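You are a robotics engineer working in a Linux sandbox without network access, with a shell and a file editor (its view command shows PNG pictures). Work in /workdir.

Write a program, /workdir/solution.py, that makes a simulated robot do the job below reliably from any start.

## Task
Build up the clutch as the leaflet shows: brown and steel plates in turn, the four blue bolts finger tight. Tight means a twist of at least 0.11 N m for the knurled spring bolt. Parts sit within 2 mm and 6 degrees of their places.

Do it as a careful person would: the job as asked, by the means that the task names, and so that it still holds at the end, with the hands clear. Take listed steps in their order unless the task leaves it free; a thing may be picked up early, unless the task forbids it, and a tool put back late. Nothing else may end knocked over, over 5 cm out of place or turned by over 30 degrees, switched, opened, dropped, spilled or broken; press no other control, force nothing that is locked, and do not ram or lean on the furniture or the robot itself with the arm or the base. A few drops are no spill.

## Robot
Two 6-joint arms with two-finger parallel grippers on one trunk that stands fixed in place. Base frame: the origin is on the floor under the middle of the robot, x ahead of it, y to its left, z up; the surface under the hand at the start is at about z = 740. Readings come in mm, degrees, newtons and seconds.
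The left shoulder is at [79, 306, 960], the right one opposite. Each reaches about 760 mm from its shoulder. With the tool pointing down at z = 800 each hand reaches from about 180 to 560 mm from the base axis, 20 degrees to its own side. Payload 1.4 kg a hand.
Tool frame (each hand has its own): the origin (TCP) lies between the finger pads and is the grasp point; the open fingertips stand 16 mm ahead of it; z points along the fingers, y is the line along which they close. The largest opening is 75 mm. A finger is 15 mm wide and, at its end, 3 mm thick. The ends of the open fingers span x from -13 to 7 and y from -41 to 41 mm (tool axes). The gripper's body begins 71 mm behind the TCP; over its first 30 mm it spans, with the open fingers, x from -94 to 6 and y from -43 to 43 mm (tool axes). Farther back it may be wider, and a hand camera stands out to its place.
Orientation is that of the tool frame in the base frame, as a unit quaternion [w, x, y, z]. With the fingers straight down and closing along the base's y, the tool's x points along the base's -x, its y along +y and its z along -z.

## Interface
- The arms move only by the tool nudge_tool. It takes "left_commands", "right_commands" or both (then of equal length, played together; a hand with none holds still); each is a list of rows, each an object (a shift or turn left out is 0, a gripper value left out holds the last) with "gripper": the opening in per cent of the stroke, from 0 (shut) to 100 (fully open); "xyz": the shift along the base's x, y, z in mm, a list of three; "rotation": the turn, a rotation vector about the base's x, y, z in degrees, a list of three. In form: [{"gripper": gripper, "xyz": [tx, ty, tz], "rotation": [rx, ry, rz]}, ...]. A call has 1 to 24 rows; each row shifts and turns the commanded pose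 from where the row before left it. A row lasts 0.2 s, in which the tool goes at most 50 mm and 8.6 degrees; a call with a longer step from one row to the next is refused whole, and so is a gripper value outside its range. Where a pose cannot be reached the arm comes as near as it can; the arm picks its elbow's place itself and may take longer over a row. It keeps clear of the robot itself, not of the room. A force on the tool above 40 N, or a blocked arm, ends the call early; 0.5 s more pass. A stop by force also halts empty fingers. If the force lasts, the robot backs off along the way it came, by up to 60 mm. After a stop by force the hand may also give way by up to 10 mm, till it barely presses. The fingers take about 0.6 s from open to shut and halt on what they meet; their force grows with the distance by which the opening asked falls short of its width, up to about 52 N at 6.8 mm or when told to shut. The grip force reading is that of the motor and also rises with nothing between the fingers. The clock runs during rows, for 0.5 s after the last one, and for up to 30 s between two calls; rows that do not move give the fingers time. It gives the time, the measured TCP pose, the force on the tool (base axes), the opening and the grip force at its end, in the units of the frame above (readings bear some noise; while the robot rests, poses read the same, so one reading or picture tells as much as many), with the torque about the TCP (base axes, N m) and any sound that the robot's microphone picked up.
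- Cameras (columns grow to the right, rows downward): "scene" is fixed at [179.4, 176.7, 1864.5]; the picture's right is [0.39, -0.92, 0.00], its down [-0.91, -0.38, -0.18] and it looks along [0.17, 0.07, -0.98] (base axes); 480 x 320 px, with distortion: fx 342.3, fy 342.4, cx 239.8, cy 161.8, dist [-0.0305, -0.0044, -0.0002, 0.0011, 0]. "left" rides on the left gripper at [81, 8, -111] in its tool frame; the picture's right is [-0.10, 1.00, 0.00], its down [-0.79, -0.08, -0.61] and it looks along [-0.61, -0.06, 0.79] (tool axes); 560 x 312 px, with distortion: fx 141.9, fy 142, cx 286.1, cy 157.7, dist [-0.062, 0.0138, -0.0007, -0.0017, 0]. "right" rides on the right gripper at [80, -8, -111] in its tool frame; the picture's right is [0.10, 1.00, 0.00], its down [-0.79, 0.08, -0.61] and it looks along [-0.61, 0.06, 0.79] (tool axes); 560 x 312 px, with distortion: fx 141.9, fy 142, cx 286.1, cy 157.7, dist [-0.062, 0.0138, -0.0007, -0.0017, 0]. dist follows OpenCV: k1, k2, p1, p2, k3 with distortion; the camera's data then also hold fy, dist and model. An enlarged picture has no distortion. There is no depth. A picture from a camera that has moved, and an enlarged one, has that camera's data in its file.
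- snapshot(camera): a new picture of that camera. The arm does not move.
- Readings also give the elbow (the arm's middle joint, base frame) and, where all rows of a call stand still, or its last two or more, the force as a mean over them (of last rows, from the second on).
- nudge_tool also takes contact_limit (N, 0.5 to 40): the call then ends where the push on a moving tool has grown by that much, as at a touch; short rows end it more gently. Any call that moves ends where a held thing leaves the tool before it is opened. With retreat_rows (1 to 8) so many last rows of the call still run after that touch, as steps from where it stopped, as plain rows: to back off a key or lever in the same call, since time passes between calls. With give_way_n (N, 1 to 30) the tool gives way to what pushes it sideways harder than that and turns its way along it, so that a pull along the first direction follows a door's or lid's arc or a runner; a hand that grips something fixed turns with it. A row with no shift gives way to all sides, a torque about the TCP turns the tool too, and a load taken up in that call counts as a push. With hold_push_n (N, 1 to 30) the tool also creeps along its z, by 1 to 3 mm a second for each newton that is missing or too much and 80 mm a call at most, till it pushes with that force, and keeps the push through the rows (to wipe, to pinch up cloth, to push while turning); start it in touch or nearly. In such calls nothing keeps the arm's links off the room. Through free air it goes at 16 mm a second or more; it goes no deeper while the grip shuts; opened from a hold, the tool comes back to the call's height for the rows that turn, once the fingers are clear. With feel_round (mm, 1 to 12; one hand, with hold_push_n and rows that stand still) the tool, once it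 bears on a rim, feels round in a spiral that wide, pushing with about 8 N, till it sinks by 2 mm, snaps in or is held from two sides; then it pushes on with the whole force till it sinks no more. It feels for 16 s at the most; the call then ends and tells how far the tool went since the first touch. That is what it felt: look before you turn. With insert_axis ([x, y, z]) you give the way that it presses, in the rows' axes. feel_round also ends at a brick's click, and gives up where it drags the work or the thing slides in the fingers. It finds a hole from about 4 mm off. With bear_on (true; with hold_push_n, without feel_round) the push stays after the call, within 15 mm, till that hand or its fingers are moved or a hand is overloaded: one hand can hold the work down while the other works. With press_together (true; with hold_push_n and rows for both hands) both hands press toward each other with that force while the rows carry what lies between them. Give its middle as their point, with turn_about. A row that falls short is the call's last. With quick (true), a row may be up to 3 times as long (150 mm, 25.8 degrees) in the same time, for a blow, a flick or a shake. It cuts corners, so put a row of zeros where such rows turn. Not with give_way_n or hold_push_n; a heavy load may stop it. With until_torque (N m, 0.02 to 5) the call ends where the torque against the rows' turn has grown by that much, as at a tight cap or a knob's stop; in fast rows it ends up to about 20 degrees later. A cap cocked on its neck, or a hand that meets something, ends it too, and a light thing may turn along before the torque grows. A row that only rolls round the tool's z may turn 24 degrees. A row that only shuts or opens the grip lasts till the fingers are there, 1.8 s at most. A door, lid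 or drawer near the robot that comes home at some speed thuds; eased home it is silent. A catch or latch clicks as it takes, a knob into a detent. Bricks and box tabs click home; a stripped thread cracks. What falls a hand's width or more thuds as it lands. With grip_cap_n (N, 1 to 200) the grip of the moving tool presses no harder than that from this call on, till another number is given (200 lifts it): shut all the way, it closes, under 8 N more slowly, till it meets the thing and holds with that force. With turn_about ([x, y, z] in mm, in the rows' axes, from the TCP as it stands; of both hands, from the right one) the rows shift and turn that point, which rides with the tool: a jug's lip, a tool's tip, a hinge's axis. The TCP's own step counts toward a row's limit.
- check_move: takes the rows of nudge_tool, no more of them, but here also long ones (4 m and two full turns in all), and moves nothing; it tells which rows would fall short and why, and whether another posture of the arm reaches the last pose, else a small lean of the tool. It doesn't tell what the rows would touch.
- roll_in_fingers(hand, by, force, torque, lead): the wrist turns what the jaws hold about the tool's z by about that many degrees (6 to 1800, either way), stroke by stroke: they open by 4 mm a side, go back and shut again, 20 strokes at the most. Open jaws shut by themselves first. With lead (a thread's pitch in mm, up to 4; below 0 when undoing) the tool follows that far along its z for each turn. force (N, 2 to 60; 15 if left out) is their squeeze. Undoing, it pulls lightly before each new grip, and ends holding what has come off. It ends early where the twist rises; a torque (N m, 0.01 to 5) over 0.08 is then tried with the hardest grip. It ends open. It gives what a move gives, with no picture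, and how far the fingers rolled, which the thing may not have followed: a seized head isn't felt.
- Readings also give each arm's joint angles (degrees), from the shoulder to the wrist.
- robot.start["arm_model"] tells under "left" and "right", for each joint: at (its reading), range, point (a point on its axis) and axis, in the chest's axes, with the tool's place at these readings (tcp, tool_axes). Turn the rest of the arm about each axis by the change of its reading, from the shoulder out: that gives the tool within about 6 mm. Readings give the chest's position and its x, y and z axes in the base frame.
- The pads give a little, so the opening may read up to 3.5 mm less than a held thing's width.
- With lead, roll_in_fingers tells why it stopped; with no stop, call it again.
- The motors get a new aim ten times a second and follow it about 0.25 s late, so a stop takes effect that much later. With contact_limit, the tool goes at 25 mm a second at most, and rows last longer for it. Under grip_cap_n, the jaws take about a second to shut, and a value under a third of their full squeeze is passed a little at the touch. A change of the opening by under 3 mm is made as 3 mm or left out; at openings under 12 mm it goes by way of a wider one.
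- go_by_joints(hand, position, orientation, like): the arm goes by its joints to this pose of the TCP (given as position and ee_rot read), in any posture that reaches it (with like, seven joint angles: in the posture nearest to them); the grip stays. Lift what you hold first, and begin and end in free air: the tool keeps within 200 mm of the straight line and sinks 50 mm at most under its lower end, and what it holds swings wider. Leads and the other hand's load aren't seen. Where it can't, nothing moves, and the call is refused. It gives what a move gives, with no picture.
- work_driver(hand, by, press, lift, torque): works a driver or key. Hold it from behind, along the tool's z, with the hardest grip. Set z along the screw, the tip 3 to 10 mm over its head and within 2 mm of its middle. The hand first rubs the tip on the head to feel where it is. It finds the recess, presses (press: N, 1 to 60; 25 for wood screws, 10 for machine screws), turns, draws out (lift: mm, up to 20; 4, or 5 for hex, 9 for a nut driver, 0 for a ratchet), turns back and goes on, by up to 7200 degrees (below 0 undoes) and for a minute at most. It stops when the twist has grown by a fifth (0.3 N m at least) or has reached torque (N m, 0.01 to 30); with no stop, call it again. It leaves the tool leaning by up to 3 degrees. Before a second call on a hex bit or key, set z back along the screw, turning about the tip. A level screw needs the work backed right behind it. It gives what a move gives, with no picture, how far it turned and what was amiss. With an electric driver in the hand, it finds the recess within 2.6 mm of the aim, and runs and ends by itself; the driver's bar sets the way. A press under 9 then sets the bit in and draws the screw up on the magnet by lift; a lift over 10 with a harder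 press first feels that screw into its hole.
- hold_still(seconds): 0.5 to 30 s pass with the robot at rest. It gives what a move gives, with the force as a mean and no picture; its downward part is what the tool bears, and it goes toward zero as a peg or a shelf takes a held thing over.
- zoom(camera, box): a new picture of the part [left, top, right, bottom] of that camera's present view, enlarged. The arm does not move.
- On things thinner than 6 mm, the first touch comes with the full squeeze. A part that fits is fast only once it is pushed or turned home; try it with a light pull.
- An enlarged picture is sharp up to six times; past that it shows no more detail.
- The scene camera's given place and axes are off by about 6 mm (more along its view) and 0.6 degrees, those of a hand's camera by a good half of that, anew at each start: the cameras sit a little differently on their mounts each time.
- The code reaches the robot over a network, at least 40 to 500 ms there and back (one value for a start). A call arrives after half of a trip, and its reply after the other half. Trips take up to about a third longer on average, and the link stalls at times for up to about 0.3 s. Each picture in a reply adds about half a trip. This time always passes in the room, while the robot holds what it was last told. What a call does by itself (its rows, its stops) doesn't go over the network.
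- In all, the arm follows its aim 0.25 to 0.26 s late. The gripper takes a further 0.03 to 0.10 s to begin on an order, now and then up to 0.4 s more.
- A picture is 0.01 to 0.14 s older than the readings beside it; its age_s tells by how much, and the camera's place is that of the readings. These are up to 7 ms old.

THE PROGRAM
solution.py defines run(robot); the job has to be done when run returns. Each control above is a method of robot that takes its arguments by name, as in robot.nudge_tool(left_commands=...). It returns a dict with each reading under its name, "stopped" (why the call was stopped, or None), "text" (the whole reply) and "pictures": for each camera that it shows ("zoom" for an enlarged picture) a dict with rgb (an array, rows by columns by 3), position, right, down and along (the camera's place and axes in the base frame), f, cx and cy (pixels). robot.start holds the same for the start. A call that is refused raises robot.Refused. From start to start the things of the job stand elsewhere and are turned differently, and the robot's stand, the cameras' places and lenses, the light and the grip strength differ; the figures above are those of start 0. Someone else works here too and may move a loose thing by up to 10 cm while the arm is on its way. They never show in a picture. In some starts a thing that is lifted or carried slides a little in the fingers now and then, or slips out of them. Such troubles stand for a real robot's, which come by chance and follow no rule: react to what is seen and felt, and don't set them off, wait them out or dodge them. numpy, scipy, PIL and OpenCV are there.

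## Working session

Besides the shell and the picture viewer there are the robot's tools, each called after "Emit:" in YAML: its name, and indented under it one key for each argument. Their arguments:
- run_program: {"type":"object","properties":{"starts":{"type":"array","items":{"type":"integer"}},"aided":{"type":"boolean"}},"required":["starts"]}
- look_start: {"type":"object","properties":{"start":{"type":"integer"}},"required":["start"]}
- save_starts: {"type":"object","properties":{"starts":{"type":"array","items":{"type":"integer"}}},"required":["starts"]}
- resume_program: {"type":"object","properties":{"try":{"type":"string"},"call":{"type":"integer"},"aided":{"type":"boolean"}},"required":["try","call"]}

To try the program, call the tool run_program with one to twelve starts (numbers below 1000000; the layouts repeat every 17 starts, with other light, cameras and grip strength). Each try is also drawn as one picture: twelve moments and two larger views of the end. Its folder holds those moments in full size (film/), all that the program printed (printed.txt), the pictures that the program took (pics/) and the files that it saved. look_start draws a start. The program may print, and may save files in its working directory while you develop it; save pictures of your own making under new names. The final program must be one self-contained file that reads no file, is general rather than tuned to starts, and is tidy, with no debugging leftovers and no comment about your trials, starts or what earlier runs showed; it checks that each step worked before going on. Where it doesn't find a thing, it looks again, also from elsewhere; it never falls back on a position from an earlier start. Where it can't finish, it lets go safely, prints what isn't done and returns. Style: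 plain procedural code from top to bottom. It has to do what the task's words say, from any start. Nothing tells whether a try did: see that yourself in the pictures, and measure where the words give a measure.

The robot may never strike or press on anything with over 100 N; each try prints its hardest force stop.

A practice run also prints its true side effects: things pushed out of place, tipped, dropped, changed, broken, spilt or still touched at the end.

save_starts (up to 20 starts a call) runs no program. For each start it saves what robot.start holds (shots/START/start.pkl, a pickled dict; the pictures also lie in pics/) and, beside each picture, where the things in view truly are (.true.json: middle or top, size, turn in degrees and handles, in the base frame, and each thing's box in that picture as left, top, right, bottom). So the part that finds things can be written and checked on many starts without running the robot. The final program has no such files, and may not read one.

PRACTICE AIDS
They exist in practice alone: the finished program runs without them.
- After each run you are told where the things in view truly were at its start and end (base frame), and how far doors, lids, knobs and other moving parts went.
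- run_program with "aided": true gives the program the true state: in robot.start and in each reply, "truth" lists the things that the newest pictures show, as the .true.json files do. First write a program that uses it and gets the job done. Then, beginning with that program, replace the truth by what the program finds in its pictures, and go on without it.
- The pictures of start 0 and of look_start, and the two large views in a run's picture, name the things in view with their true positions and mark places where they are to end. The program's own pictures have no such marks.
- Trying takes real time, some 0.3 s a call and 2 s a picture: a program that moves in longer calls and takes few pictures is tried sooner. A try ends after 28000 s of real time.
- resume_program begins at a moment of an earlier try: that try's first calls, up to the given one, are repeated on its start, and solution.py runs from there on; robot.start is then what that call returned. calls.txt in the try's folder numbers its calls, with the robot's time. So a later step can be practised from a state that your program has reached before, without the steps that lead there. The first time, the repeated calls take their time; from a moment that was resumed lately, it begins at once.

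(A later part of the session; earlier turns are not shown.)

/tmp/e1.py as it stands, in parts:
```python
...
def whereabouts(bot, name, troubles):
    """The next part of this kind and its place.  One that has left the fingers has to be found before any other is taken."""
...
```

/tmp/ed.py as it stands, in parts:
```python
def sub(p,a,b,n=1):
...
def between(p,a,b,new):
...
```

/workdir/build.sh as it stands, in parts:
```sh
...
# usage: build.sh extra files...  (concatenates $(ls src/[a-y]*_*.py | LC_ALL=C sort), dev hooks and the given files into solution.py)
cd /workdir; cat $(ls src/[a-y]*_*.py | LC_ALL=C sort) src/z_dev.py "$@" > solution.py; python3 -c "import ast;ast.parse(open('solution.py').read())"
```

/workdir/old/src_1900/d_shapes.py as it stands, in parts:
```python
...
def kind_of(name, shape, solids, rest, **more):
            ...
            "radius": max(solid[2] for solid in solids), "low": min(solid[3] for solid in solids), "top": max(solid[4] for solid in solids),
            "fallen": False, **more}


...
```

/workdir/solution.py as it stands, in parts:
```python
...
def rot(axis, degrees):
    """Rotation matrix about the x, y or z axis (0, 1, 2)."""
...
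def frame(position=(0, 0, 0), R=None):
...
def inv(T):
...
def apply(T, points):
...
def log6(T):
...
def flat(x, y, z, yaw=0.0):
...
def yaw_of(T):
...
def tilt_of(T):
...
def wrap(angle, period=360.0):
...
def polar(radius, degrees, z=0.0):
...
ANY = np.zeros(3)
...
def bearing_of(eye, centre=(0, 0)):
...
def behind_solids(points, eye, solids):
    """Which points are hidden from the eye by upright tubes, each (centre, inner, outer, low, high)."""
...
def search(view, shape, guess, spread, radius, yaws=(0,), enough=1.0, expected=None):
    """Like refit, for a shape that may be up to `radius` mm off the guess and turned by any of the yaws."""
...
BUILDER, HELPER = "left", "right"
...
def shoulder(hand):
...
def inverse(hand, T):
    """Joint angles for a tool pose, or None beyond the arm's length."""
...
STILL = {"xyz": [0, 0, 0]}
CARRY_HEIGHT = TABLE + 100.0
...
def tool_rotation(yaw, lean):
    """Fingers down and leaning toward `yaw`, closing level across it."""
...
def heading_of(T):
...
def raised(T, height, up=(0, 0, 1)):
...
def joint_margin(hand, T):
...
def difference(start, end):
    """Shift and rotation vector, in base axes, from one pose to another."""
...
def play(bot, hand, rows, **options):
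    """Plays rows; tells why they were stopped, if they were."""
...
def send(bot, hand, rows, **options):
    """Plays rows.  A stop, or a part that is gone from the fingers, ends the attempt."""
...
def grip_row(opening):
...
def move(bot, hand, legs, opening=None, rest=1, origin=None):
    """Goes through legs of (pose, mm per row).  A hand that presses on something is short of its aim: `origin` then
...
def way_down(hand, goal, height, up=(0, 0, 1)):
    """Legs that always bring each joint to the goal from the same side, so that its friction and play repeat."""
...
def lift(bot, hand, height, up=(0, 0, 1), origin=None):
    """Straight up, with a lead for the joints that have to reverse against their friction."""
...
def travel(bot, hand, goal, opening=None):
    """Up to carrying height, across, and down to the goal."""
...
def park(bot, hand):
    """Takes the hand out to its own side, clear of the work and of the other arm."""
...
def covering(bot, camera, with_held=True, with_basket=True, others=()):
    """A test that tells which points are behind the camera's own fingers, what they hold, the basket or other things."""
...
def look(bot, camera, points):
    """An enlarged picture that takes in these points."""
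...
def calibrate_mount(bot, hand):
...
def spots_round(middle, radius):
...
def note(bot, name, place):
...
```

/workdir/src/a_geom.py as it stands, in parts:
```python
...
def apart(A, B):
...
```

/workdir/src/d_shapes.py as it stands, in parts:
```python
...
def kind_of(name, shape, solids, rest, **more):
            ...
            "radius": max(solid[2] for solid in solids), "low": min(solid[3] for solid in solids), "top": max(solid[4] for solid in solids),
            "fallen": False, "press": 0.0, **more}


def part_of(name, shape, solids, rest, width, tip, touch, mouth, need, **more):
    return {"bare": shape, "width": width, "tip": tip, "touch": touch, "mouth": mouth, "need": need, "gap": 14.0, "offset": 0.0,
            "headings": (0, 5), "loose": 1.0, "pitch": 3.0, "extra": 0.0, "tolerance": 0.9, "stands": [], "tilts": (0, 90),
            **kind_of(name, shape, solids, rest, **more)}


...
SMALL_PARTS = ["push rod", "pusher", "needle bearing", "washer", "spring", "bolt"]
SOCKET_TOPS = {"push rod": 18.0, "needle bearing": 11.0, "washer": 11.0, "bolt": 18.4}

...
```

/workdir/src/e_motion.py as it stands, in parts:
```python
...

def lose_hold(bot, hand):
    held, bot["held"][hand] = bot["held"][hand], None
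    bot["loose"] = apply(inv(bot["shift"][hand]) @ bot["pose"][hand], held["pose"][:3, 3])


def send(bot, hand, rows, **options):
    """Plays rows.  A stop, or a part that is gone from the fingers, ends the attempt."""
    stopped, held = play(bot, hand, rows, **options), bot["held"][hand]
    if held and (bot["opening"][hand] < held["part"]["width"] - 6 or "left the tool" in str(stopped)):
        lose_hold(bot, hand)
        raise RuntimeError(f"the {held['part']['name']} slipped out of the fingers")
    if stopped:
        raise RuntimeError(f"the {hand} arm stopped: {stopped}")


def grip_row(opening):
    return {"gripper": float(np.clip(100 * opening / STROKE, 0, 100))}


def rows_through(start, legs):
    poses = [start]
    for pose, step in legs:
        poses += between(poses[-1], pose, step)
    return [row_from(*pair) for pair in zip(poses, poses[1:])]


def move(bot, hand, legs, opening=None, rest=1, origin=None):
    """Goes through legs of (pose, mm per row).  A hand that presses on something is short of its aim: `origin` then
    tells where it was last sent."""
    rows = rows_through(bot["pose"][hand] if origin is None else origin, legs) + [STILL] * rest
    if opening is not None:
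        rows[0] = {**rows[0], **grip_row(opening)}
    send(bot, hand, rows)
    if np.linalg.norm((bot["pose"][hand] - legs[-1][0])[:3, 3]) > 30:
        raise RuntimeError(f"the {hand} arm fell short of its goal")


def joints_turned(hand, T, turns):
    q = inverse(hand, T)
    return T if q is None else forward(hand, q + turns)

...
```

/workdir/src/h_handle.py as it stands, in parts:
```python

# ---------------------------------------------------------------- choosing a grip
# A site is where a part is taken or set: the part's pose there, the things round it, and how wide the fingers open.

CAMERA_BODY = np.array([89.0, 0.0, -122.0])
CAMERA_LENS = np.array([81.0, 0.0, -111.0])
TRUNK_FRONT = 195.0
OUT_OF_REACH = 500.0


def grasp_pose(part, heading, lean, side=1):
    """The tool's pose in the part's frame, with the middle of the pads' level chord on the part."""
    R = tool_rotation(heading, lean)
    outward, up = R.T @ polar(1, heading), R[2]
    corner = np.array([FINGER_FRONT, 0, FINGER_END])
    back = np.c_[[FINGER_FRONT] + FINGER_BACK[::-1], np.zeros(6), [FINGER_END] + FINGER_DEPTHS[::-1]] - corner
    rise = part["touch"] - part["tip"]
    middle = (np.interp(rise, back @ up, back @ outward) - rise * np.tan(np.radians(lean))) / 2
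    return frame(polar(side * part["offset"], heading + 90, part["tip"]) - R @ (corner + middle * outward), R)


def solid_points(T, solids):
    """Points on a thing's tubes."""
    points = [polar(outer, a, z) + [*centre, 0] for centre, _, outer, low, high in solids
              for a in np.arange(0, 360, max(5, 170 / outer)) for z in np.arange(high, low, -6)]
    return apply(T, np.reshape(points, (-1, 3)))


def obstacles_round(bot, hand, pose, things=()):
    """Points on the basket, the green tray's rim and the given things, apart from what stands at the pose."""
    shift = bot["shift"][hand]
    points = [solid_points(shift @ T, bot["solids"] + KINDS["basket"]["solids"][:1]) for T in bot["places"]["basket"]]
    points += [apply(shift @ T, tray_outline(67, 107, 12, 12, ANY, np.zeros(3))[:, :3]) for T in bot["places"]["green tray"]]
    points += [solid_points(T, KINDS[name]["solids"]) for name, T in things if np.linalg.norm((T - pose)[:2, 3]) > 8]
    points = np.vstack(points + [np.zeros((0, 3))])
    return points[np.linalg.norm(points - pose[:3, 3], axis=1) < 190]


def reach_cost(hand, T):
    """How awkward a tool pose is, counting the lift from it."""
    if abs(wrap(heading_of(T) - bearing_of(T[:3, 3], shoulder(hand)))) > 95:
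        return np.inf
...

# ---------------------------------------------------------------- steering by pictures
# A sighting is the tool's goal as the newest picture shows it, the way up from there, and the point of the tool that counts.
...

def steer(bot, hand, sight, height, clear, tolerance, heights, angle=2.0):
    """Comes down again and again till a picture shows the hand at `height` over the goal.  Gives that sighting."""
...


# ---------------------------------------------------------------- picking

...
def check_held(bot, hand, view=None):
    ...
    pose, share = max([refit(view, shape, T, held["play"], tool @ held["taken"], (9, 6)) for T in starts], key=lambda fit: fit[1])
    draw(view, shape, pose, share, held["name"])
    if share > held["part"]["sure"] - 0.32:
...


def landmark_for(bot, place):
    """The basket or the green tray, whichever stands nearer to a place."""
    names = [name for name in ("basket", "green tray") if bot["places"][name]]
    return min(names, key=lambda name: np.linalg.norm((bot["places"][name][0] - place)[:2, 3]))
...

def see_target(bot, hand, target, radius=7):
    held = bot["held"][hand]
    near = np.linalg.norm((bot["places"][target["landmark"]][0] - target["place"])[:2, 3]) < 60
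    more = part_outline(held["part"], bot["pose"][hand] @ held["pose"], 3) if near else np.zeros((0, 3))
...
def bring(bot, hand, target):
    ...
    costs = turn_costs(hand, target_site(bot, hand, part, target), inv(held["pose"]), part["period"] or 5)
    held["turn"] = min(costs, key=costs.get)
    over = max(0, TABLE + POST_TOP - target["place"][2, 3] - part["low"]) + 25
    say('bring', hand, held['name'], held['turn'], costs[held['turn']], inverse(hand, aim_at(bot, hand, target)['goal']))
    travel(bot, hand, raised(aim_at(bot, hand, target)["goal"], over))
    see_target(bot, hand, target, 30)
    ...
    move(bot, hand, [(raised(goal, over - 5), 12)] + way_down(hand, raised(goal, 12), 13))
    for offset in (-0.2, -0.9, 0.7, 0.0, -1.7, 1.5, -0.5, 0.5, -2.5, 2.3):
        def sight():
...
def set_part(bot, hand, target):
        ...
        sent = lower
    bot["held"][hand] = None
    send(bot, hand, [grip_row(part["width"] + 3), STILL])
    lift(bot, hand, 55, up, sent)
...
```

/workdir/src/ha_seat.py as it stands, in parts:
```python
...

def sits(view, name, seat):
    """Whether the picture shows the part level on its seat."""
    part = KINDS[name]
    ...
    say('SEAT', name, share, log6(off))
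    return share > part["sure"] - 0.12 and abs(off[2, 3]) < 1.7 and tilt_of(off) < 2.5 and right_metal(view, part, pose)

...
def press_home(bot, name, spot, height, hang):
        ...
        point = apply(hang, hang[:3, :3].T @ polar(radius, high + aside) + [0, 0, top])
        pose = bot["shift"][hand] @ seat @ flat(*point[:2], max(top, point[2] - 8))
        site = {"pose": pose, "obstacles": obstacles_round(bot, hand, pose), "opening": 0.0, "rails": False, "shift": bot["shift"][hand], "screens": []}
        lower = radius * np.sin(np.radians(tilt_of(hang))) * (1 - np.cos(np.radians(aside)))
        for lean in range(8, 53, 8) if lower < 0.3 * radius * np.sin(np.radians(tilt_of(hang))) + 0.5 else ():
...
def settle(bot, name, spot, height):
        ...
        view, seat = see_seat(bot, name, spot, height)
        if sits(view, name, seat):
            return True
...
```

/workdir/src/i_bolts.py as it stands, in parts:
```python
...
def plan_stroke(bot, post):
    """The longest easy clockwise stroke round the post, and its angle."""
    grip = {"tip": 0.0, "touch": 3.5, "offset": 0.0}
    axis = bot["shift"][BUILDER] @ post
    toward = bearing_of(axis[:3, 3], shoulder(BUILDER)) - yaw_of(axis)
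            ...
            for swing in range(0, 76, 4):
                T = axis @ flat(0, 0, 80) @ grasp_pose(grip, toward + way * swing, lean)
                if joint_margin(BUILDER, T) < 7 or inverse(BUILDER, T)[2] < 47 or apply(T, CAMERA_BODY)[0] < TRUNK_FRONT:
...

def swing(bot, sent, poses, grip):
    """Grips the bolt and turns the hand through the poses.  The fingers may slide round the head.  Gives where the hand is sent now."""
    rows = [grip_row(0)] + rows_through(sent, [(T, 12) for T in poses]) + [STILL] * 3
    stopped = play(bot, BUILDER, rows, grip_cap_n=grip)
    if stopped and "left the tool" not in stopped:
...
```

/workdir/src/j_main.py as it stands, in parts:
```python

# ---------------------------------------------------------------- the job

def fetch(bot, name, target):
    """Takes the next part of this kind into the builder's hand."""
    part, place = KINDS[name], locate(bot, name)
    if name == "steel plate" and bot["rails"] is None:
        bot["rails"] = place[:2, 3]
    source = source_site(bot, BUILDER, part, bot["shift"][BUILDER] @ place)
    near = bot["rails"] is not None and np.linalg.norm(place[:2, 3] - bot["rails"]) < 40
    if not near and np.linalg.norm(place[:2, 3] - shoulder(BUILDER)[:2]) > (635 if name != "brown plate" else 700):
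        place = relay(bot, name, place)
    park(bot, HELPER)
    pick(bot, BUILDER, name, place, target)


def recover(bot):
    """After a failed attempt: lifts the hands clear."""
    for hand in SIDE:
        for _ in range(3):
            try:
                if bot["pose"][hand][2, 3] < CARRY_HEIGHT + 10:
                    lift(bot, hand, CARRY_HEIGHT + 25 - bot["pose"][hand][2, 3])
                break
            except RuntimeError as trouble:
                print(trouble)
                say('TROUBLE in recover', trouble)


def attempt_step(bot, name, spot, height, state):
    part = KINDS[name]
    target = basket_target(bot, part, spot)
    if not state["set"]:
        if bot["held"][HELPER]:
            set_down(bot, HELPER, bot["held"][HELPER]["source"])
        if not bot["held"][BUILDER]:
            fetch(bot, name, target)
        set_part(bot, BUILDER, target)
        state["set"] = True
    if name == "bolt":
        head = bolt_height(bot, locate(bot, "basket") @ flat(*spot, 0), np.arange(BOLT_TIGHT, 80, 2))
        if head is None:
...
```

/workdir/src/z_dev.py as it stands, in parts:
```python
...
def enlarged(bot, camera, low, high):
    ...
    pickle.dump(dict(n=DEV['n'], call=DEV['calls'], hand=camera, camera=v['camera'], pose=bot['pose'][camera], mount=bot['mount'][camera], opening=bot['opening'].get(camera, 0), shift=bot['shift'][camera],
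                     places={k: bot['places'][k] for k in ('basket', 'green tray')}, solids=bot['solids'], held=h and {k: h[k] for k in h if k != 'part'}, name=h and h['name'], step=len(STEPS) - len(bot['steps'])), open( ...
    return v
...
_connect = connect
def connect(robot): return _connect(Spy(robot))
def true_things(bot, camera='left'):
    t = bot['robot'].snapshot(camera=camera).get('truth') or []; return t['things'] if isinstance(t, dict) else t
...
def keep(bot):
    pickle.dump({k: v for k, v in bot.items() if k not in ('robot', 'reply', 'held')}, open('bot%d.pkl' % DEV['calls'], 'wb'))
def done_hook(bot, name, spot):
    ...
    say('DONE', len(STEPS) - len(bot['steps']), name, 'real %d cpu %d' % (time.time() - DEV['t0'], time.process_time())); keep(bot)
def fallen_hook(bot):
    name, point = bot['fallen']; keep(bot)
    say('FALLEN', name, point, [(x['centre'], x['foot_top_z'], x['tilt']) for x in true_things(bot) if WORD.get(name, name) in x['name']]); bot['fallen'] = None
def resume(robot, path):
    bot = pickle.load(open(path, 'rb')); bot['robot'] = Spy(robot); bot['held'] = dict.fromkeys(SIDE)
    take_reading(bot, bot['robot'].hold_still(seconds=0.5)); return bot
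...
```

```bash
cd /workdir; cat > /tmp/e2.py <<'E'
exec(open('/tmp/ed.py').read())
between('h_handle.py','# ---------------------------------------------------------------- choosing a grip','# ---------------------------------------------------------------- steering by pictures','''# ---------------------------------------------------------------- choosing a grip
# A site is where a part is taken or set: the part's pose there, the things round it, and how wide the fingers open.
# A target is the place where a part first meets its guide or its ground, the landmark to steer by, and how far to go on.

BLADE = np.c_[[FINGER_FRONT] * 2 + FINGER_BACK[::-1], np.zeros(7), [FINGER_DEPTHS[0], FINGER_END] + FINGER_DEPTHS[::-1]]
FINGERTIPS = {"tip": 0.0, "touch": 3.5, "offset": 0.0}
BODY_FACE = np.array([-44.0, 0.0, -71.0])
BODY_RADIUS = 50.0
BODY_RIM = np.array([BODY_FACE + polar(BODY_RADIUS, a, z) for a in range(0, 360, 30) for z in (0, -30)])
CAMERA_BODY = np.array([89.0, 0.0, -122.0])
CAMERA_LENS = np.array([81.0, 0.0, -111.0])
TRUNK_FRONT = 195.0
OUT_OF_REACH = 500.0
EASY_REACH = 635.0
FLOOR_LEANS = range(-35, 50, 7)


def grasp_pose(part, heading, lean, side=1):
    """The tool's pose in the part's frame, with the middle of the pads' level chord on the part."""
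    R = tool_rotation(heading, lean)
    outward, height = (BLADE @ R.T @ np.c_[polar(1, heading), [0, 0, 1]]).T
    lowest = height.argmin()
    level = height[lowest] + part["touch"] - part["tip"]
    middle = (np.interp(level, height[lowest::-1], outward[lowest::-1]) + np.interp(level, height[lowest:], outward[lowest:])) / 2
    return frame(polar(side * part["offset"], heading + 90) - polar(middle, heading, height[lowest] - part["tip"]), R)


def fingertips(T, opening):
    """The corners of the fingers' ends."""
    return apply(T, [[x, side * (opening / 2 + 2), FINGER_END] for x in BLADE[1:3, 0] for side in (1, -1)])


def solid_points(T, solids):
    """Points on a thing's tubes."""
    points = [polar(outer, a, z) + [*centre, 0] for centre, _, outer, low, high in solids
              for a in np.arange(0, 360, max(5, 170 / outer)) for z in np.arange(high, low, -6)]
    return apply(T, np.reshape(points, (-1, 3)))


def site_at(bot, hand, place, opening, things=(), **more):
    """The site at a place.  In the way are the basket, the green tray's rim and empty sockets, and the given things."""
    shift = bot["shift"][hand]
    solids = [(T, KINDS[name]["solids"]) for name, T in things]
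    solids += [(flat(*T[:2, 3], TABLE), [((0, 0), 0, 8.5, 6, SOCKET_TOPS[name])]) for name, T in bot["vacated"] if name in SOCKET_TOPS]
    points = [solid_points(T, tubes) for T, tubes in solids if 8 < apart(T, place) < 190]
    points += [apply(T, tray_outline(67, 107, 12, 12, ANY, np.zeros(3))[:, :3]) for T in bot["places"]["green tray"]]
    points = np.vstack(points + [solid_points(locate(bot, "basket"), bot["solids"] + KINDS["basket"]["solids"][:1])])
    return {"pose": shift @ place, "back": inv(shift), "opening": opening, "rails": False, "floor": 0.0, "screens": [], "failed": [],
            "obstacles": apply(shift, points[np.linalg.norm(points - place[:3, 3], axis=1) < 190]), **more}


def source_site(bot, hand, part, place, things):
    """Plates lie on rails that run away from the robot, so the fingers have to close across them."""
    shift = bot["shift"][hand]
    return site_at(bot, hand, place, part["width"] + part["gap"], things, rails=part["offset"] > 0 and tilt_of(place) < 8,
                   floor=lowest_of(part, place) if part["fallen"] else 0.0, marks=part_outline(part, shift @ place, 2),
                   screens=[(shift @ T, KINDS[name]["solids"]) for name, T in things if 8 < apart(T, place) < 130 and name in SMALL_PARTS],
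                   failed=[shift @ T for T in bot["failed grips"] if apart(T, place) < part["radius"] + 25])


def target_site(bot, hand, part, target):
    site = site_at(bot, hand, target["place"] @ flat(0, 0, -max(0, target["need"]) - target["extra"]), part["width"] + 3, rails=target["rails"])
    return {**site, "obstacles": np.zeros((0, 3))} if part["offset"] else site


def sink_of(site, T):
    """How far the open fingers reach under the floor on which a fallen part lies."""
    return site["floor"] - fingertips(site["back"] @ T, site["opening"])[:, 2].min()


def reach_cost(hand, T):
    """How awkward a tool pose is, counting the lift from it."""
    if abs(wrap(heading_of(T) - bearing_of(T[:3, 3], shoulder(hand)))) > 95:
        return np.inf
    margin = min(joint_margin(hand, T), joint_margin(hand, raised(T, max(30.0, CARRY_HEIGHT + 25 - T[2, 3]))))
    if margin < 0:
        return np.inf
    q = inverse(hand, T)
    front = min(apply(T, CAMERA_BODY)[0], apply(T, BODY_RIM)[:, 0].min() + 5)
    return 0.5 * abs(q[5]) + abs(q[4] - 90) + 10 * max(0.0, TRUNK_FRONT - front) + 4 * max(0.0, 70 - q[2]) + 100 * max(0.0, 4 - margin)


def site_cost(hand, T, site):
    """How awkward a tool pose is at a site, with how near the hand and its camera come to other things."""
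    cost, placed_tool = reach_cost(hand, T), site["back"] @ T
    if cost > OUT_OF_REACH:
        return np.inf
    sink = max(0.0, sink_of(site, T))
    if sink > 8 or min(apply(placed_tool, CAMERA_BODY)[2] - 18, apply(placed_tool, BODY_RIM)[:, 2].min()) + sink < TABLE + 17:
        return np.inf
    points = apply(inv(T), site["obstacles"])
    body = np.maximum(np.hypot(*(points - BODY_FACE)[:, :2].T) - BODY_RADIUS, points[:, 2] - BODY_FACE[2])
    clearance = np.minimum(np.linalg.norm(points - CAMERA_BODY, axis=1) - 18, body - 3).min(initial=99)
    points = points[in_fingers(points, site["opening"], 5)]
    cost += sum(more for margin, more in ((0.5, 150), (2, 40), (3.5, 20), (5, 10)) if clearance < margin or in_fingers(points, site["opening"], margin).any())
    cost += sum(120 * behind_solids(apply(inv(pose), site["marks"]), apply(inv(pose) @ T, CAMERA_LENS), solids).mean() for pose, solids in site["screens"])
    cost += sum(70 for failed in site["failed"] if np.trace(failed[:3, :3].T @ T[:3, :3]) > 1 + 2 * np.cos(np.radians(20)))
    return cost + 15 * sink + 8 * site["rails"] * max(0.0, abs(wrap(heading_of(placed_tool), 180)) - 25)


def turn_costs(hand, site, grasp, step):
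    return {turn: site_cost(hand, site["pose"] @ flat(0, 0, 0, turn) @ grasp, site) for turn in range(0, 360, step)}


def plan_grasp(bot, hand, part, place, things, target):
    """The easiest grip with which the hand can take the part at its place and set it at the target, or None."""
    first, step = part["headings"]
    ends = [place] + [place @ frame((0, 0, part["top"]), rot(0, 180))] * (part["name"] in REVERSIBLE and tilt_of(place) > 60)
    sources, goal, plans = [source_site(bot, hand, part, end, things) for end in ends], target_site(bot, hand, part, target), []
    for lean, side in [(lean, side) for lean in range(8, 57, 4) for side in ((1, -1) if part["offset"] else (1,))]:
        grasp = grasp_pose(part, first, lean, side)
        setting = turn_costs(hand, goal, grasp, step)
        for k, source in enumerate(sources) if min(setting.values()) < OUT_OF_REACH else ():
            for turn, cost in turn_costs(hand, source, grasp, step).items():
                cost += min(setting[other % 360] for other in range(turn, turn + 360, part["period"] or step))
                plans.append((cost + lean, lean, side, first + turn, k))
    cost, lean, side, heading, k = min(plans, default=[np.inf] * 5)
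    if cost > OUT_OF_REACH + 150 * part["fallen"]:
        return None
    return {"cost": cost, "hand": hand, "part": part, "site": sources[k], "target": target, "grasp": grasp_pose(part, heading, lean, side),
            "pivot": polar(side * part["offset"], heading + 90, part["touch"])}


def basket_target(bot, part, spot):
    return {"place": locate(bot, "basket") @ flat(*spot, part["mouth"]), "landmark": "basket", "need": part["need"], "extra": part["extra"],
            "tolerance": part["tolerance"], "rails": False}


def landmark_for(bot, place):
    """The basket or the green tray, whichever stands nearer to a place."""
    return min([name for name in ("basket", "green tray") if bot["places"][name]], key=lambda name: apart(bot["places"][name][0], place))


def noted_parts(bot):
    return [(name, T) for name in KINDS if "width" in KINDS[name] for T in bot["places"][name]]


def free_places(bot, names):
    """Where parts of these kinds were taken away and nothing stands now, by kinds and the nearest first."""
    return [T for name in names for other, T in sorted(bot["vacated"], key=lambda entry: distance_from(BUILDER, entry[1]))
            if other == name and all(apart(T, taken) > KINDS[name]["radius"] + 12 for _, taken in noted_parts(bot))]


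def stands_for(bot, part, names):
    """Targets for setting a part down upright.  The pressure plate is narrower underneath than the rails are long."""
    places = [flat(*T[:3, 3]) @ (flat(-20, 0, 0, 45) if part["name"] == "pressure plate" else np.eye(4)) for T in free_places(bot, names)]
    return [{"place": T, "landmark": landmark_for(bot, T), "need": -5.0, "extra": 3.5, "tolerance": 3.5, "rails": part["offset"] > 0} for T in places]


def clearings(bot):
    """Places with a bare floor: the lane between the brown plates' rails, and where pusher and springs stood."""
    rails = [T[:2, 3] for name, T in bot["vacated"] if name == "brown plate"]
    lane = [flat(*(np.min(rails, axis=0) + np.max(rails, axis=0)) / 2 - [nearer, 0], TABLE + 4) for nearer in (0, 70) if len(rails) > 3]
    return lane + [flat(*T[:2, 3], TABLE + 4) for T in free_places(bot, ["pusher", "spring"])[:3]]


def floor_costs(bot, hand):
    """How awkward it is to touch the floor, by clearing, heading and lean.  Only the lane is roomy."""
    sites = [site_at(bot, hand, place, 36.0, noted_parts(bot)) for place in clearings(bot)]
    costs = {(k, heading, lean): site_cost(hand, site["pose"] @ grasp_pose(FINGERTIPS, heading, lean), site) + 60 * (k > 1)
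             for k, site in enumerate(sites) for heading in range(0, 360, 15) for lean in FLOOR_LEANS}
    return {key: cost for key, cost in costs.items() if cost < OUT_OF_REACH}


def plan_laying(part, axis, costs, builder_costs):
    """Where and how to lay down a part whose axis points this way in the hand, so that the builder can take it again for the
    basket: the pusher upright, the others on their sides.  Gives (cost, clearing, heading, lean)."""
    options = [(np.inf, 0, 0, 0)]
    for lean in FLOOR_LEANS:
        pointing = tool_rotation(0, lean) @ axis
        tilt, turn = np.degrees(np.arccos(np.clip(pointing[2], -1, 1))), 15 * round(bearing_of(pointing) / 15)
        on_side = part["top"] > 5 and part["name"] != "pusher"
        for (k, heading, _), cost in [entry for entry in costs.items() if entry[0][2] == lean]:
            ends = [(k, (heading + turn + end) % 360, FLOOR_LEANS[0]) for end in (0, 180 * (part["name"] in REVERSIBLE))]
            onward = min(builder_costs.get(key, 400.0) for key in ends) if on_side else 0.0
            options.append((cost + onward + 6 * abs(tilt - 90 * on_side), k, heading, lean))
    return min(options)


def plan_turning(bot, hand, part, place, things):
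    """The easiest grip, across it or by its ends, with which the hand can take a fallen small part to a clearing, or None."""
    costs, builder_costs = floor_costs(bot, hand), floor_costs(bot, BUILDER)
    along, tilt, plans = bearing_of(place[:3, 2]), tilt_of(place), []
    grips = [(part, [along, along + 180] if 15 < tilt < 165 else range(0, 360, 15))]
    if abs(tilt - 90) < 12 and part["name"] != "pusher":
        ends = {"width": part["top"] - part["low"], "touch": (part["top"] + part["low"]) / 2, "squeeze": 15}
        grips.append(({**part, **ends}, [along + 90, along - 90]))
    for gripped, headings in grips:
        site, point = source_site(bot, hand, gripped, place, things), apply(place, [0, 0, gripped["touch"]])
        depth = {"tip": -np.clip(point[2] - site["floor"], 1.0, part["radius"] + 1), "touch": 0.0, "offset": 0.0}
        for lean, heading in [(lean, heading) for lean in FLOOR_LEANS for heading in headings]:
            grasp = inv(place) @ frame(point) @ grasp_pose(depth, heading, lean)
            cost = site_cost(hand, site["pose"] @ grasp, site) + 2 * max(0, 7 - lean) + 0.5 * lean + 40 * (gripped is not part)
            if cost < OUT_OF_REACH:
                plans.append({"cost": cost + plan_laying(part, grasp[2, :3], costs, builder_costs)[0], "hand": hand, "part": gripped,
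                              "site": site, "target": None, "grasp": grasp, "pivot": np.array([0, 0, gripped["touch"]])})
    return min([plan for plan in plans if plan["cost"] < np.inf], key=lambda plan: plan["cost"], default=None)


def choose_route(bot, part, place, things, target, far):
    """Which hand takes the part, with which grip and where to: the builder to the basket if that is easy, else either hand to
    a nearer place.  A small part that has tipped over goes to a clearing first, where there is room to take it from the side."""
    nearer = EASY_REACH if part["fallen"] else distance_from(BUILDER, place) - 30
    best, any_stand = [[stand for stand in stands_for(bot, part, names) if distance_from(BUILDER, stand["place"]) < nearer]
                       for names in (part["stands"][:1], part["stands"])]
    routes = [(HELPER, stand) for stand in best[:2] if far] + [(BUILDER, target)] + [(hand, stand) for stand in any_stand[:4] for hand in SIDE]
    turnable = part["fallen"] and part["name"] in SMALL_PARTS
    cramped = turnable and tilt_of(place) > 70 and all(apart(place, clearing) > 40 for clearing in clearings(bot))
    for hand, goal in [(hand, None) for hand in SIDE if cramped] + routes + [(hand, None) for hand in SIDE if turnable]:
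        plan = plan_grasp(bot, hand, part, place, things, goal) if goal else plan_turning(bot, hand, part, place, things)
        if plan:
            say('plan', hand, part['name'], goal and goal['place'][:3, 3], 'w', plan['part']['width'], heading_of(plan['site']['pose'] @ plan['grasp']), 180 - tilt_of(plan['site']['pose'] @ plan['grasp']), 180 - tilt_of(plan['grasp']), plan['cost'])
            return plan
    raise RuntimeError(f"the {part['name']} is out of reach")


''')
sub('d_shapes.py','SOCKET_TOPS =','REVERSIBLE = ["push rod", "spring"]\nSOCKET_TOPS =')
sub('d_shapes.py','"fallen": False, "press": 0.0, **more}','"fallen": False, **more}')
sub('d_shapes.py','''"tolerance": 0.9, "stands": [], "tilts": (0, 90),
            **kind_of''','''"tolerance": 0.9, "stands": [], "tilts": (0, 90),
            "press": 0.0, "squeeze": 200, **kind_of''')
between('h_handle.py','def steer(bot','# ---------------------------------------------------------------- picking','''def steer(bot, hand, sight, height, clear, tolerance, heights, angle=2.0, ground=0.0):
    """Comes down again and again till a picture shows the hand at `height` over the goal, or resting on something
    within `ground` over that.  Gives that sighting."""
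    pressed, blocked = 0.0, 0
    for attempt in range(12):
        seen = sight()
        aside, above, turn = miss_of(bot, hand, seen)
        say('   steer', height, 'aside', rot(2, -heading_of(seen['goal'])) @ aside, 'above', above, 'turn', turn, 'pressed', pressed)
        slack = 1 + 0.15 * max(0, attempt - 3)
        down = heights[0] * slack < above - height < max(heights[1] * slack, ground * (pressed > 0))
        if down and np.linalg.norm(aside) < tolerance * slack and turn < angle * slack:
            return seen
        if pressed > 6 and not down and above - height < 14:
            raise RuntimeError("the hand comes down on something")
        far = np.linalg.norm(aside) > 6 or turn > 5
        legs = way_again(bot, hand, seen, max(height, clear) if far else above if down and pressed else height, clear)
        move(bot, hand, legs)
        short = (bot["pose"][hand] - legs[-1][0])[:3, 3] @ seen["up"]
        pressed = pressed + min(short, 4.0) if short > 1.5 else pressed * (down and short > -1.5)
        blocked += "out of reach" in bot["reply"]["text"]
        if blocked > 2:
            raise RuntimeError("the hand can't get to its goal")
    raise RuntimeError("the hand doesn't settle at its goal")


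''')
between('h_handle.py','def landmark_for(bot, place):\n    """The basket or the green tray, whichever stands nearer to a place."""\n    names','def see_target','''def look_round(bot, hand, part, place):
    """From over a place: the part as it lies there, its place, the things round it, and whether it is seen to lie level."""
    name, small = part["name"], part["name"] in SMALL_PARTS
    landmark = landmark_for(bot, place) if part["fallen"] else "green tray" if small else None
    level = bool(landmark and see_landmark(bot, hand, landmark, 30))
    view = look(bot, hand, part_outline(part, bot["shift"][hand] @ place, 50 if small else 40))
    spots, back, things = spots_round(middle_of(part, place), 56 if small else 48), inv(bot["shift"][hand]), []
    if part["fallen"]:
        found = [entry[1:] for entry in find_fallen(bot, hand, view, name, spots)]
    else:
        things = [(other, back @ T) for other, T in find(bot, hand, view, SMALL_PARTS if small else [name], spots, name)]
        found = sorted([(part, T) for other, T in things if other == name], key=lambda entry: apart(entry[1], place))
    if not found:
        bot["mistaken"].append((name, place))
        if not part["fallen"]:
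            forget(bot, name, place)
        raise RuntimeError(f"the {name} is not where it was seen")
    part, seen = found[0]
    say('found', name, log6(inv(place) @ seen), tilt_of(seen), len(things), level)
    taken = [T for _, T in things] + [place] * (not part["fallen"])
    things += [(other, T) for other, T in noted_parts(bot) if other in SMALL_PARTS and all(apart(T, known) > 14 for known in taken)]
    return part, seen, [(other, T) for other, T in things if T is not seen], level and tilt_of(seen) < (7 if part["fallen"] else 2.5)


def grip(bot, plan, things, level):
    """From over the part: comes down round it, grips it and lifts it."""
    hand, part, site, planned = plan["hand"], plan["part"], plan["site"], plan["site"]["pose"]
    shift, pose, grasp = inv(site["back"]), planned, plan["grasp"]
    things = [(name, shift @ T) for name, T in things]
    along_axis = tilt_of(site["back"] @ pose) < 50 and plan["target"] is not None
    up = pose[:3, 2] if along_axis else shift[:3, 2]
    press = part["press"] + min(len(site["failed"]), 3) if part["fallen"] and (part["top"] < 5 or sink_of(site, pose @ grasp) > -2.5) else 0.0
    if press:
        grasp = inv(pose) @ raised(pose @ grasp, (sink_of(site, pose @ grasp) if part["top"] > 5 else 0.0) - press, up)
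    clear = (part_outline(part, pose) @ up).max() - (fingertips(pose @ grasp, 0) @ up).min() + 5
    upright = shift[:3, :3] if level else pose[:3, :3]
    tilt = (0.15 if part["name"] == "bolt" else 0.6) if level else 4.0 if part["fallen"] else 1.5
    bot["failed grips"].append(site["back"] @ pose @ grasp)
    move(bot, hand, way_down(hand, raised(pose @ grasp, clear + 3, up), 13))

    def sight():
        nonlocal pose
        view = {**look(bot, hand, part_outline(part, pose, 7)), "hidden": covering(bot, hand, others=things)}
        expected = frame(pose[:3, 3], upright @ rot(2, yaw_of(frame(R=upright.T) @ pose)))
        pose, share = search(view, part["shape"], pose, (5, 5, 5, tilt, tilt, 3), 7, enough=0.9, expected=expected)
        draw(view, part["shape"], pose, share, part["name"])
        say('   part', share, log6(inv(expected) @ pose))
        if share < 0.4:
            raise RuntimeError(f"the {part['name']} is lost from sight")
        spin = 0.0 if part["period"] else yaw_of(inv(planned) @ pose)
        return {"goal": pose @ flat(0, 0, 0, -spin) @ grasp, "up": pose[:3, 2] if along_axis else up, "point": [0, 0, FINGER_END]}

    seen = steer(bot, hand, sight, 0.0, clear, 1.6, (-1.5, 1.2), ground=3 + 1.5 * press)
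    taken, pivot = inv(bot["pose"][hand]) @ pose, apply(inv(pose) @ seen["goal"] @ inv(grasp), plan["pivot"])
    if play(bot, hand, [grip_row(0)], grip_cap_n=part["squeeze"]):
        send(bot, hand, [grip_row(0)])
    say('grip', bot['opening'][hand], bot['reply'][hand + '_finger_force'], log6(plan['grasp'] @ taken))
    if not -5 < bot["opening"][hand] - part["width"] < 2:
        send(bot, hand, [grip_row(part["width"] + part["gap"])])
        raise RuntimeError(f"the fingers missed the {part['name']}")
    bot["failed grips"].pop()
    taken = frame([0, -apply(taken, pivot)[1], 0]) @ taken
    bot["held"][hand] = {"part": part, "pose": taken, "taken": taken, "play": play_in_fingers(part, taken, pivot)}
    return seen["up"]


def pick(bot, part, place, target):
    """Takes the part at a place, by the route that suits what a close look shows.  Gives that plan."""
    name, noted, far = part["name"], place, distance_from(BUILDER, place) > EASY_REACH + 65 * (part["name"] == "brown plate")
    things, level, hand = [entry for entry in noted_parts(bot) if entry[0] in SMALL_PARTS], False, None
    for side in SIDE if name in SMALL_PARTS else ():
        bot["shift"][side] = bot["last shift"].get((side, landmark_for(bot, place)), bot["shift"][side])
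    for turn in range(5):
        plan = choose_route(bot, part, place, things, target, far)
        goal = plan["site"]["pose"] @ plan["grasp"]
        hover = raised(goal, part_outline(part, plan["site"]["pose"])[:, 2].max() - fingertips(goal, 0)[:, 2].min() + 45)
        opening = plan["part"]["width"] + part["gap"]
        if plan["hand"] == hand and (turn > 1 or np.linalg.norm(difference(bot["pose"][hand], hover)[1]) < 15):
            break
        hand = plan["hand"]
        park(bot, OTHER[hand])
        travel(bot, hand, hover, opening)
        part, place, things, level = look_round(bot, hand, part, place)
    else:
        raise RuntimeError(f"neither hand gets at the {name}")
    if apart(bot["pose"][hand], hover) > 12 or abs(bot["opening"][hand] - opening) > 3 or np.linalg.norm(difference(bot["pose"][hand], hover)[1]) > 25:
        travel(bot, hand, hover, opening)
    up = grip(bot, plan, things, level)
    bot["loose"] = None
    if not part["fallen"]:
        forget(bot, name, place)
        origin = flat(*(place if level else noted)[:2, 3], TABLE + part["rest"])
        bot["vacated"] += [(name, origin)] * all(apart(origin, T) > part["radius"] + 10 for _, T in bot["vacated"])
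    lift(bot, hand, 40, up)
    return plan


# ---------------------------------------------------------------- setting parts down

''')
sub('h_handle.py','held["name"]','held["part"]["name"]',0)
sub('h_handle.py',"held['name']","held['part']['name']",0)
sub('h_handle.py','near = np.linalg.norm((bot["places"][target["landmark"]][0] - target["place"])[:2, 3]) < 60','near = apart(bot["places"][target["landmark"]][0], target["place"]) < 60')
sub('h_handle.py','''    held["turn"] = min(costs, key=costs.get)
''','''    held["turn"] = min(costs, key=costs.get)
    if costs[held["turn"]] == np.inf:
        raise RuntimeError(f"the {part['name']} can't be set as it is held")
''')
sub('h_handle.py','(-0.2, -0.9, 0.7, 0.0, -1.7, 1.5, -0.5, 0.5, -2.5, 2.3)','(-0.2, -0.9, 0.7, 0.0, -1.7, 1.5, -2.7, 2.5, -4.0, 3.8)')
between('h_handle.py','''    bot["held"][hand] = None
    send(bot, hand, [grip_row(part["width"] + 3), STILL])''',None,'''    lose_hold(bot, hand)
    send(bot, hand, [grip_row(part["width"] + 3), STILL])
    lift(bot, hand, 55, up, sent)


def set_down(bot, hand, stand):
    name = bot["held"][hand]["part"]["name"]
    set_part(bot, hand, stand)
    note(bot, name, stand["place"])
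    bot["loose"] = None


def lay_down(bot, hand):
    """Lowers the held part in a clearing till it or the fingers touch the floor, and lets go."""
    held = bot["held"][hand]
    cost, k, heading, lean = plan_laying(held["part"], held["pose"][:3, 2], floor_costs(bot, hand), floor_costs(bot, BUILDER))
    if cost == np.inf:
        raise RuntimeError(f"there is no room to lay the {held['part']['name']} down")
    place = clearings(bot)[k] @ grasp_pose(FINGERTIPS, heading, lean)
    lowest = min(lowest_of(held["part"], place @ held["pose"]), TABLE + 4)
    say('lay', hand, cost, k, place[:3, 3], heading, lean, tilt_of(place @ held['pose']), lowest - TABLE)
    travel(bot, hand, bot["shift"][hand] @ raised(place, TABLE + 64 - lowest))
    see_landmark(bot, hand, landmark_for(bot, place), 45)
    move(bot, hand, way_down(hand, bot["shift"][hand] @ raised(place, TABLE + 30 - lowest), 20))
    sent = bot["pose"][hand]
    for _ in range(16):
        lower = raised(sent, -4)
        move(bot, hand, [(lower, 2)], origin=sent)
        sent = lower
        say('   sink', (bot["pose"][hand] - sent)[:3, 3], bot['reply'][hand + '_wrist_force'])
        if (bot["pose"][hand] - sent)[2, 3] > 4.5:
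            break
    lose_hold(bot, hand)
    send(bot, hand, [grip_row(held["part"]["width"] + 8), STILL])
    lift(bot, hand, 60, origin=sent)


def put_away(bot, hand):
    """Sets what the hand holds down where it can be taken again."""
    held = bot["held"][hand]
    park(bot, OTHER[hand])
    for stand in stands_for(bot, held["part"], held["part"]["stands"]):
        if min(turn_costs(hand, target_site(bot, hand, held["part"], stand), inv(held["pose"]), held["part"]["period"] or 5).values()) < OUT_OF_REACH:
            return set_down(bot, hand, stand)
    return lay_down(bot, hand)
''')
# ---- seat
sub('ha_seat.py','''def sits(view, name, seat):
    """Whether the picture shows the part level on its seat."""''','''def sits(view, name, seat, doubt):
    """Whether the picture shows the part level on its seat, with this much less of its outline than a sure find."""''')
sub('ha_seat.py','share > part["sure"] - 0.12 and','share > part["sure"] - doubt and')
sub('ha_seat.py','if sits(view, name, seat):','if sits(view, name, seat, 0.12 + 0.02 * attempt):')
sub('ha_seat.py','''        pose = bot["shift"][hand] @ seat @ flat(*point[:2], max(top, point[2] - 8))
        site = {"pose": pose, "obstacles": obstacles_round(bot, hand, pose), "opening": 0.0, "rails": False, "shift": bot["shift"][hand], "screens": []}
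''','''        site = site_at(bot, hand, seat @ flat(*point[:2], max(top, point[2] - 8)), 0.0)
''')
sub('i_bolts.py','''    grip = {"tip": 0.0, "touch": 3.5, "offset": 0.0}
''','')
sub('i_bolts.py','grasp_pose(grip,','grasp_pose(FINGERTIPS,',0)
sub('i_bolts.py','def swing(bot, sent, poses, grip):','def swing(bot, sent, poses, squeeze):')
sub('i_bolts.py','grip_cap_n=grip)','grip_cap_n=squeeze)')
open('/workdir/src/j_main.py','w').write('''

# ---------------------------------------------------------------- the job

MOST_TROUBLES = 10
MOST_ACTIONS = 30


def recover(bot):
    """After a trouble: lifts the hands clear, and makes sure of where the basket and the green tray stand."""
    for hand in SIDE:
        if bot["pose"][hand][2, 3] < CARRY_HEIGHT + 10:
            if not bot["held"][hand] and bot["opening"][hand] > 4:
                send(bot, hand, [grip_row(bot["opening"][hand] + 6)])
            lift(bot, hand, max(20.0, CARRY_HEIGHT + 25 - bot["pose"][hand][2, 3]))
    check_landmarks(bot)


def fetch(bot, name, spot, troubles):
    """Takes the next part of this kind: into the builder's hand, or else to a place where the builder can take it."""
    target = basket_target(bot, KINDS[name], spot)
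    plan = pick(bot, *whereabouts(bot, name, troubles), target)
    if plan["target"] is None:
        lay_down(bot, plan["hand"])
    elif plan["target"] is not target:
        set_down(bot, plan["hand"], plan["target"])


def finish(bot, name, spot, height):
    """Tells whether the part that was let go over its seat sits there, after pressing or turning it home."""
    if name == "bolt":
        post = locate(bot, "basket") @ flat(*spot, 0)
        for aside in [(0, 0), (0, 90), (0, -90), None]:
            head = bolt_height(bot, post, np.arange(BOLT_TIGHT, 80, 2))
            if head is not None:
                tighten(bot, spot, head)
                break
            if aside is None:
                return False
            watch_from(bot, BUILDER, post[:2, 3] + aside, 60)
    return settle(bot, name, spot, height)


def build_in(bot, name, spot, height, errors):
    """Does one step of the leaflet, and tells whether it is done."""
    troubles, shaken, tries_with_grip = 0, False, 0
    bot["failed grips"] = []
    for _ in range(MOST_ACTIONS):
        try:
            if shaken:
                recover(bot)
                shaken = False
            holder = next((hand for hand in SIDE if bot["held"][hand]), None)
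            tries_with_grip = tries_with_grip + 1 if holder else 0
            if holder == BUILDER and tries_with_grip % 4 in (1, 2):
                set_part(bot, BUILDER, basket_target(bot, KINDS[name], spot))
            elif holder:
                put_away(bot, holder)
            elif bot["loose"] is not None and np.linalg.norm((bot["loose"] - apply(locate(bot, "basket"), [*spot, 0]))[:2]) < 30 and finish(bot, name, spot, height):
                bot["loose"] = None
                return True
            else:
                fetch(bot, name, spot, troubles)
        except errors as trouble:
            print(f"{name}: {trouble}")
            trouble_hook(bot, name, trouble)
            troubles, shaken = troubles + 1, True
            if troubles > MOST_TROUBLES:
                break
    return False


def withdraw(bot, errors):
    """Puts down what the hands hold and takes them clear."""
    for hand in SIDE:
        for attempt in range(4):
            try:
                if attempt or bot["steps"]:
                    recover(bot)
                if bot["held"][hand]:
                    put_away(bot, hand)
                park(bot, hand)
                break
            except errors as trouble:
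                print(f"{hand} hand: {trouble}")


def build(bot, errors):
    while bot["steps"] and build_in(bot, *bot["steps"][0], errors):
        name, spot, height = bot["steps"].pop(0)
        bot["solids"] += [(spot, inner, outer, low + height, high + height) for _, inner, outer, low, high in KINDS[name]["solids"]]
        done_hook(bot, name, spot)
    withdraw(bot, errors)
    if bot["steps"]:
        print("Not built in:", ", ".join(step[0] for step in bot["steps"]))
    else:
        print("The clutch is built up and its four bolts are tight.")


def run(robot):
    bot, errors = connect(robot), (RuntimeError, ValueError, cv2.error, robot.Refused)
    for hand in SIDE:
        calibrate_mount(bot, hand)
    build(bot, errors)
''')
sub('z_dev.py',"name=h and h['name']","name=h and h['part']['name']")
between('z_dev.py','def fallen_hook','def resume','''def trouble_hook(bot, name, trouble):
    say('TROUBLE', name, type(trouble).__name__, trouble)
    if not isinstance(trouble, RuntimeError): say(traceback.format_exc())
    keep(bot)
    if bot['loose'] is not None and 'truth' in bot['robot'].start:
        say('LOOSE', name, bot['loose'], [(x['centre'], x['foot_top_z'], x['tilt']) for x in true_things(bot) if WORD.get(name, name) in x['name'] and 'tray' not in x['name']])
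ERRORS = lambda robot: (RuntimeError, ValueError, cv2.error, robot.Refused)
''')
sub('z_dev.py',"if k not in ('robot', 'reply', 'held')","if k not in ('robot', 'reply', 'held', 'lens')")
sub('z_dev.py',"bot['robot'] = Spy(robot);","bot['robot'] = Spy(robot); bot['lens'] = bot.get('lens') or pickle.load(open(path.rsplit('/', 1)[0] + '/lens.pkl', 'rb'));")
sub('z_dev.py',"def connect(robot): return _connect(Spy(robot))","def connect(robot):\n    pickle.dump(robot.start['pictures'], open('lens.pkl', 'wb')); return _connect(Spy(robot))")
E
python3 /tmp/e2.py && ./build.sh && python3 -m pyflakes solution.py 2>/dev/null | head; grep -n '"name"\]\|obstacles_round\|table_target\|\["lean"\]\|"source"' src/*.py | grep -v 'part\["name"\]\|\["part"\]\["name"\]' | cut -c1-200; cat tools/fake.py | head -60
```

```text
src/d_shapes.py:230:KINDS = {kind["name"]: kind for kind in [
import sys; sys.path.insert(0,'/workdir/tools')
from replay import *
def mosaic(path, scale=1.0):
    """all tiles on one pinhole canvas"""
    tiles=pickle.load(open(path,'rb')); f=np.median([t['f'] for t in tiles])*scale
    ims=[cv2.imdecode(t['png'],1) for t in tiles]; h,w=ims[0].shape[:2]
    lo=np.min([[-t['cx']/t['f'],-t['cy']/t['f']] for t in tiles],0); hi=np.max([[(w-t['cx'])/t['f'],(h-t['cy'])/t['f']] for t in tiles],0)
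    W,H=((hi-lo)*f).astype(int); c=-lo*f
    out=np.zeros((H,W,3),np.uint8); mask=np.zeros((H,W),np.uint8)
    for t,im in zip(tiles,ims):
        s=f/t['f']; M=np.array([[s,0,c[0]-s*t['cx']],[0,s,c[1]-s*t['cy']]])
        o=cv2.warpAffine(im,M,(W,H),flags=cv2.INTER_CUBIC,borderMode=cv2.BORDER_REPLICATE); m=cv2.warpAffine(np.ones((h,w),np.uint8),M,(W,H),flags=cv2.INTER_NEAREST)>0
        out[m]=o[m]; mask[m]=1
    return dict(rgb=out,mask=mask,f=f,cx=c[0],cy=c[1],**{k:tiles[0][k] for k in('position','right','down','along')},tiles=tiles,size=(w,h))

class Fake:
    """replays the 36 recorded tiles"""
    def __init__(s,folder,cam):
        s.tiles=pickle.load(open('%s/%s.pkl'%(folder,cam),'rb')); s.n=0
    def zoom(s,camera,box):
        s.n+=1; t=min(s.tiles,key=lambda t:np.abs(np.array(t['box'])-box).sum())
        return {'pictures':{'zoom':{**t,'rgb':cv2.imdecode(t['png'],1)}}}
def fake_bot(G,s,cam):
    folder='/workdir/runs/025_start%d'%s
    t,p=pickle.load(open(folder+'/truth.pkl','rb')); t=t['things'] if isinstance(t,dict) else t
    t2,p2,b=pickle.load(open(folder+'/hand.pkl','rb'))
    b.update(robot=Fake(folder,cam),places={n:[] for n in G['KINDS']},shift=dict.fromkeys(('scene','left','right'),np.eye(4))); b['pose']['scene']=cam_of(p); b['mount']['scene']=b['given mount']['scene']=np.eye(4)
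    import json
    T={}
    for f in glob.glob('/workdir/shots/%d/pics/*.true.json'%s):
        u=json.load(open(f)); t=t+(u['things'] if isinstance(u,dict) else u)
    t=list({(x['name'],tuple(x['centre'][:2])):x for x in t}.values())
    c=lambda w:[np.array(x['centre'][:2]) for x in t if w in x['name'] and 'tray' not in x['name']]
    P=c('pusher')[0]; u=(P-c('washer')[0])/2; v=np.array([u[1],-u[0]])/52
    W={'basket':c('basket'),'brown plate':c('brown'),'steel plate':c('steel'),'pressure plate':c('red pres'),'push rod':[P+u],'pusher':[P],'needle bearing':[P-u],'washer':[P-2*u],
       'spring':c('clutch spring'),'bolt':[P+u*(1-k)+44*v for k in range(4)],'green tray':[P-u/2+44*v]}
    if len(W['spring'])<4: W['spring'].append(P-2*u+88*v)
    return b,W,[x for x in t if 'basket' in x['name']][0]['yaw']+90
STARTS=(0,3,4,7,8,9,10,12,13,14,16)
```

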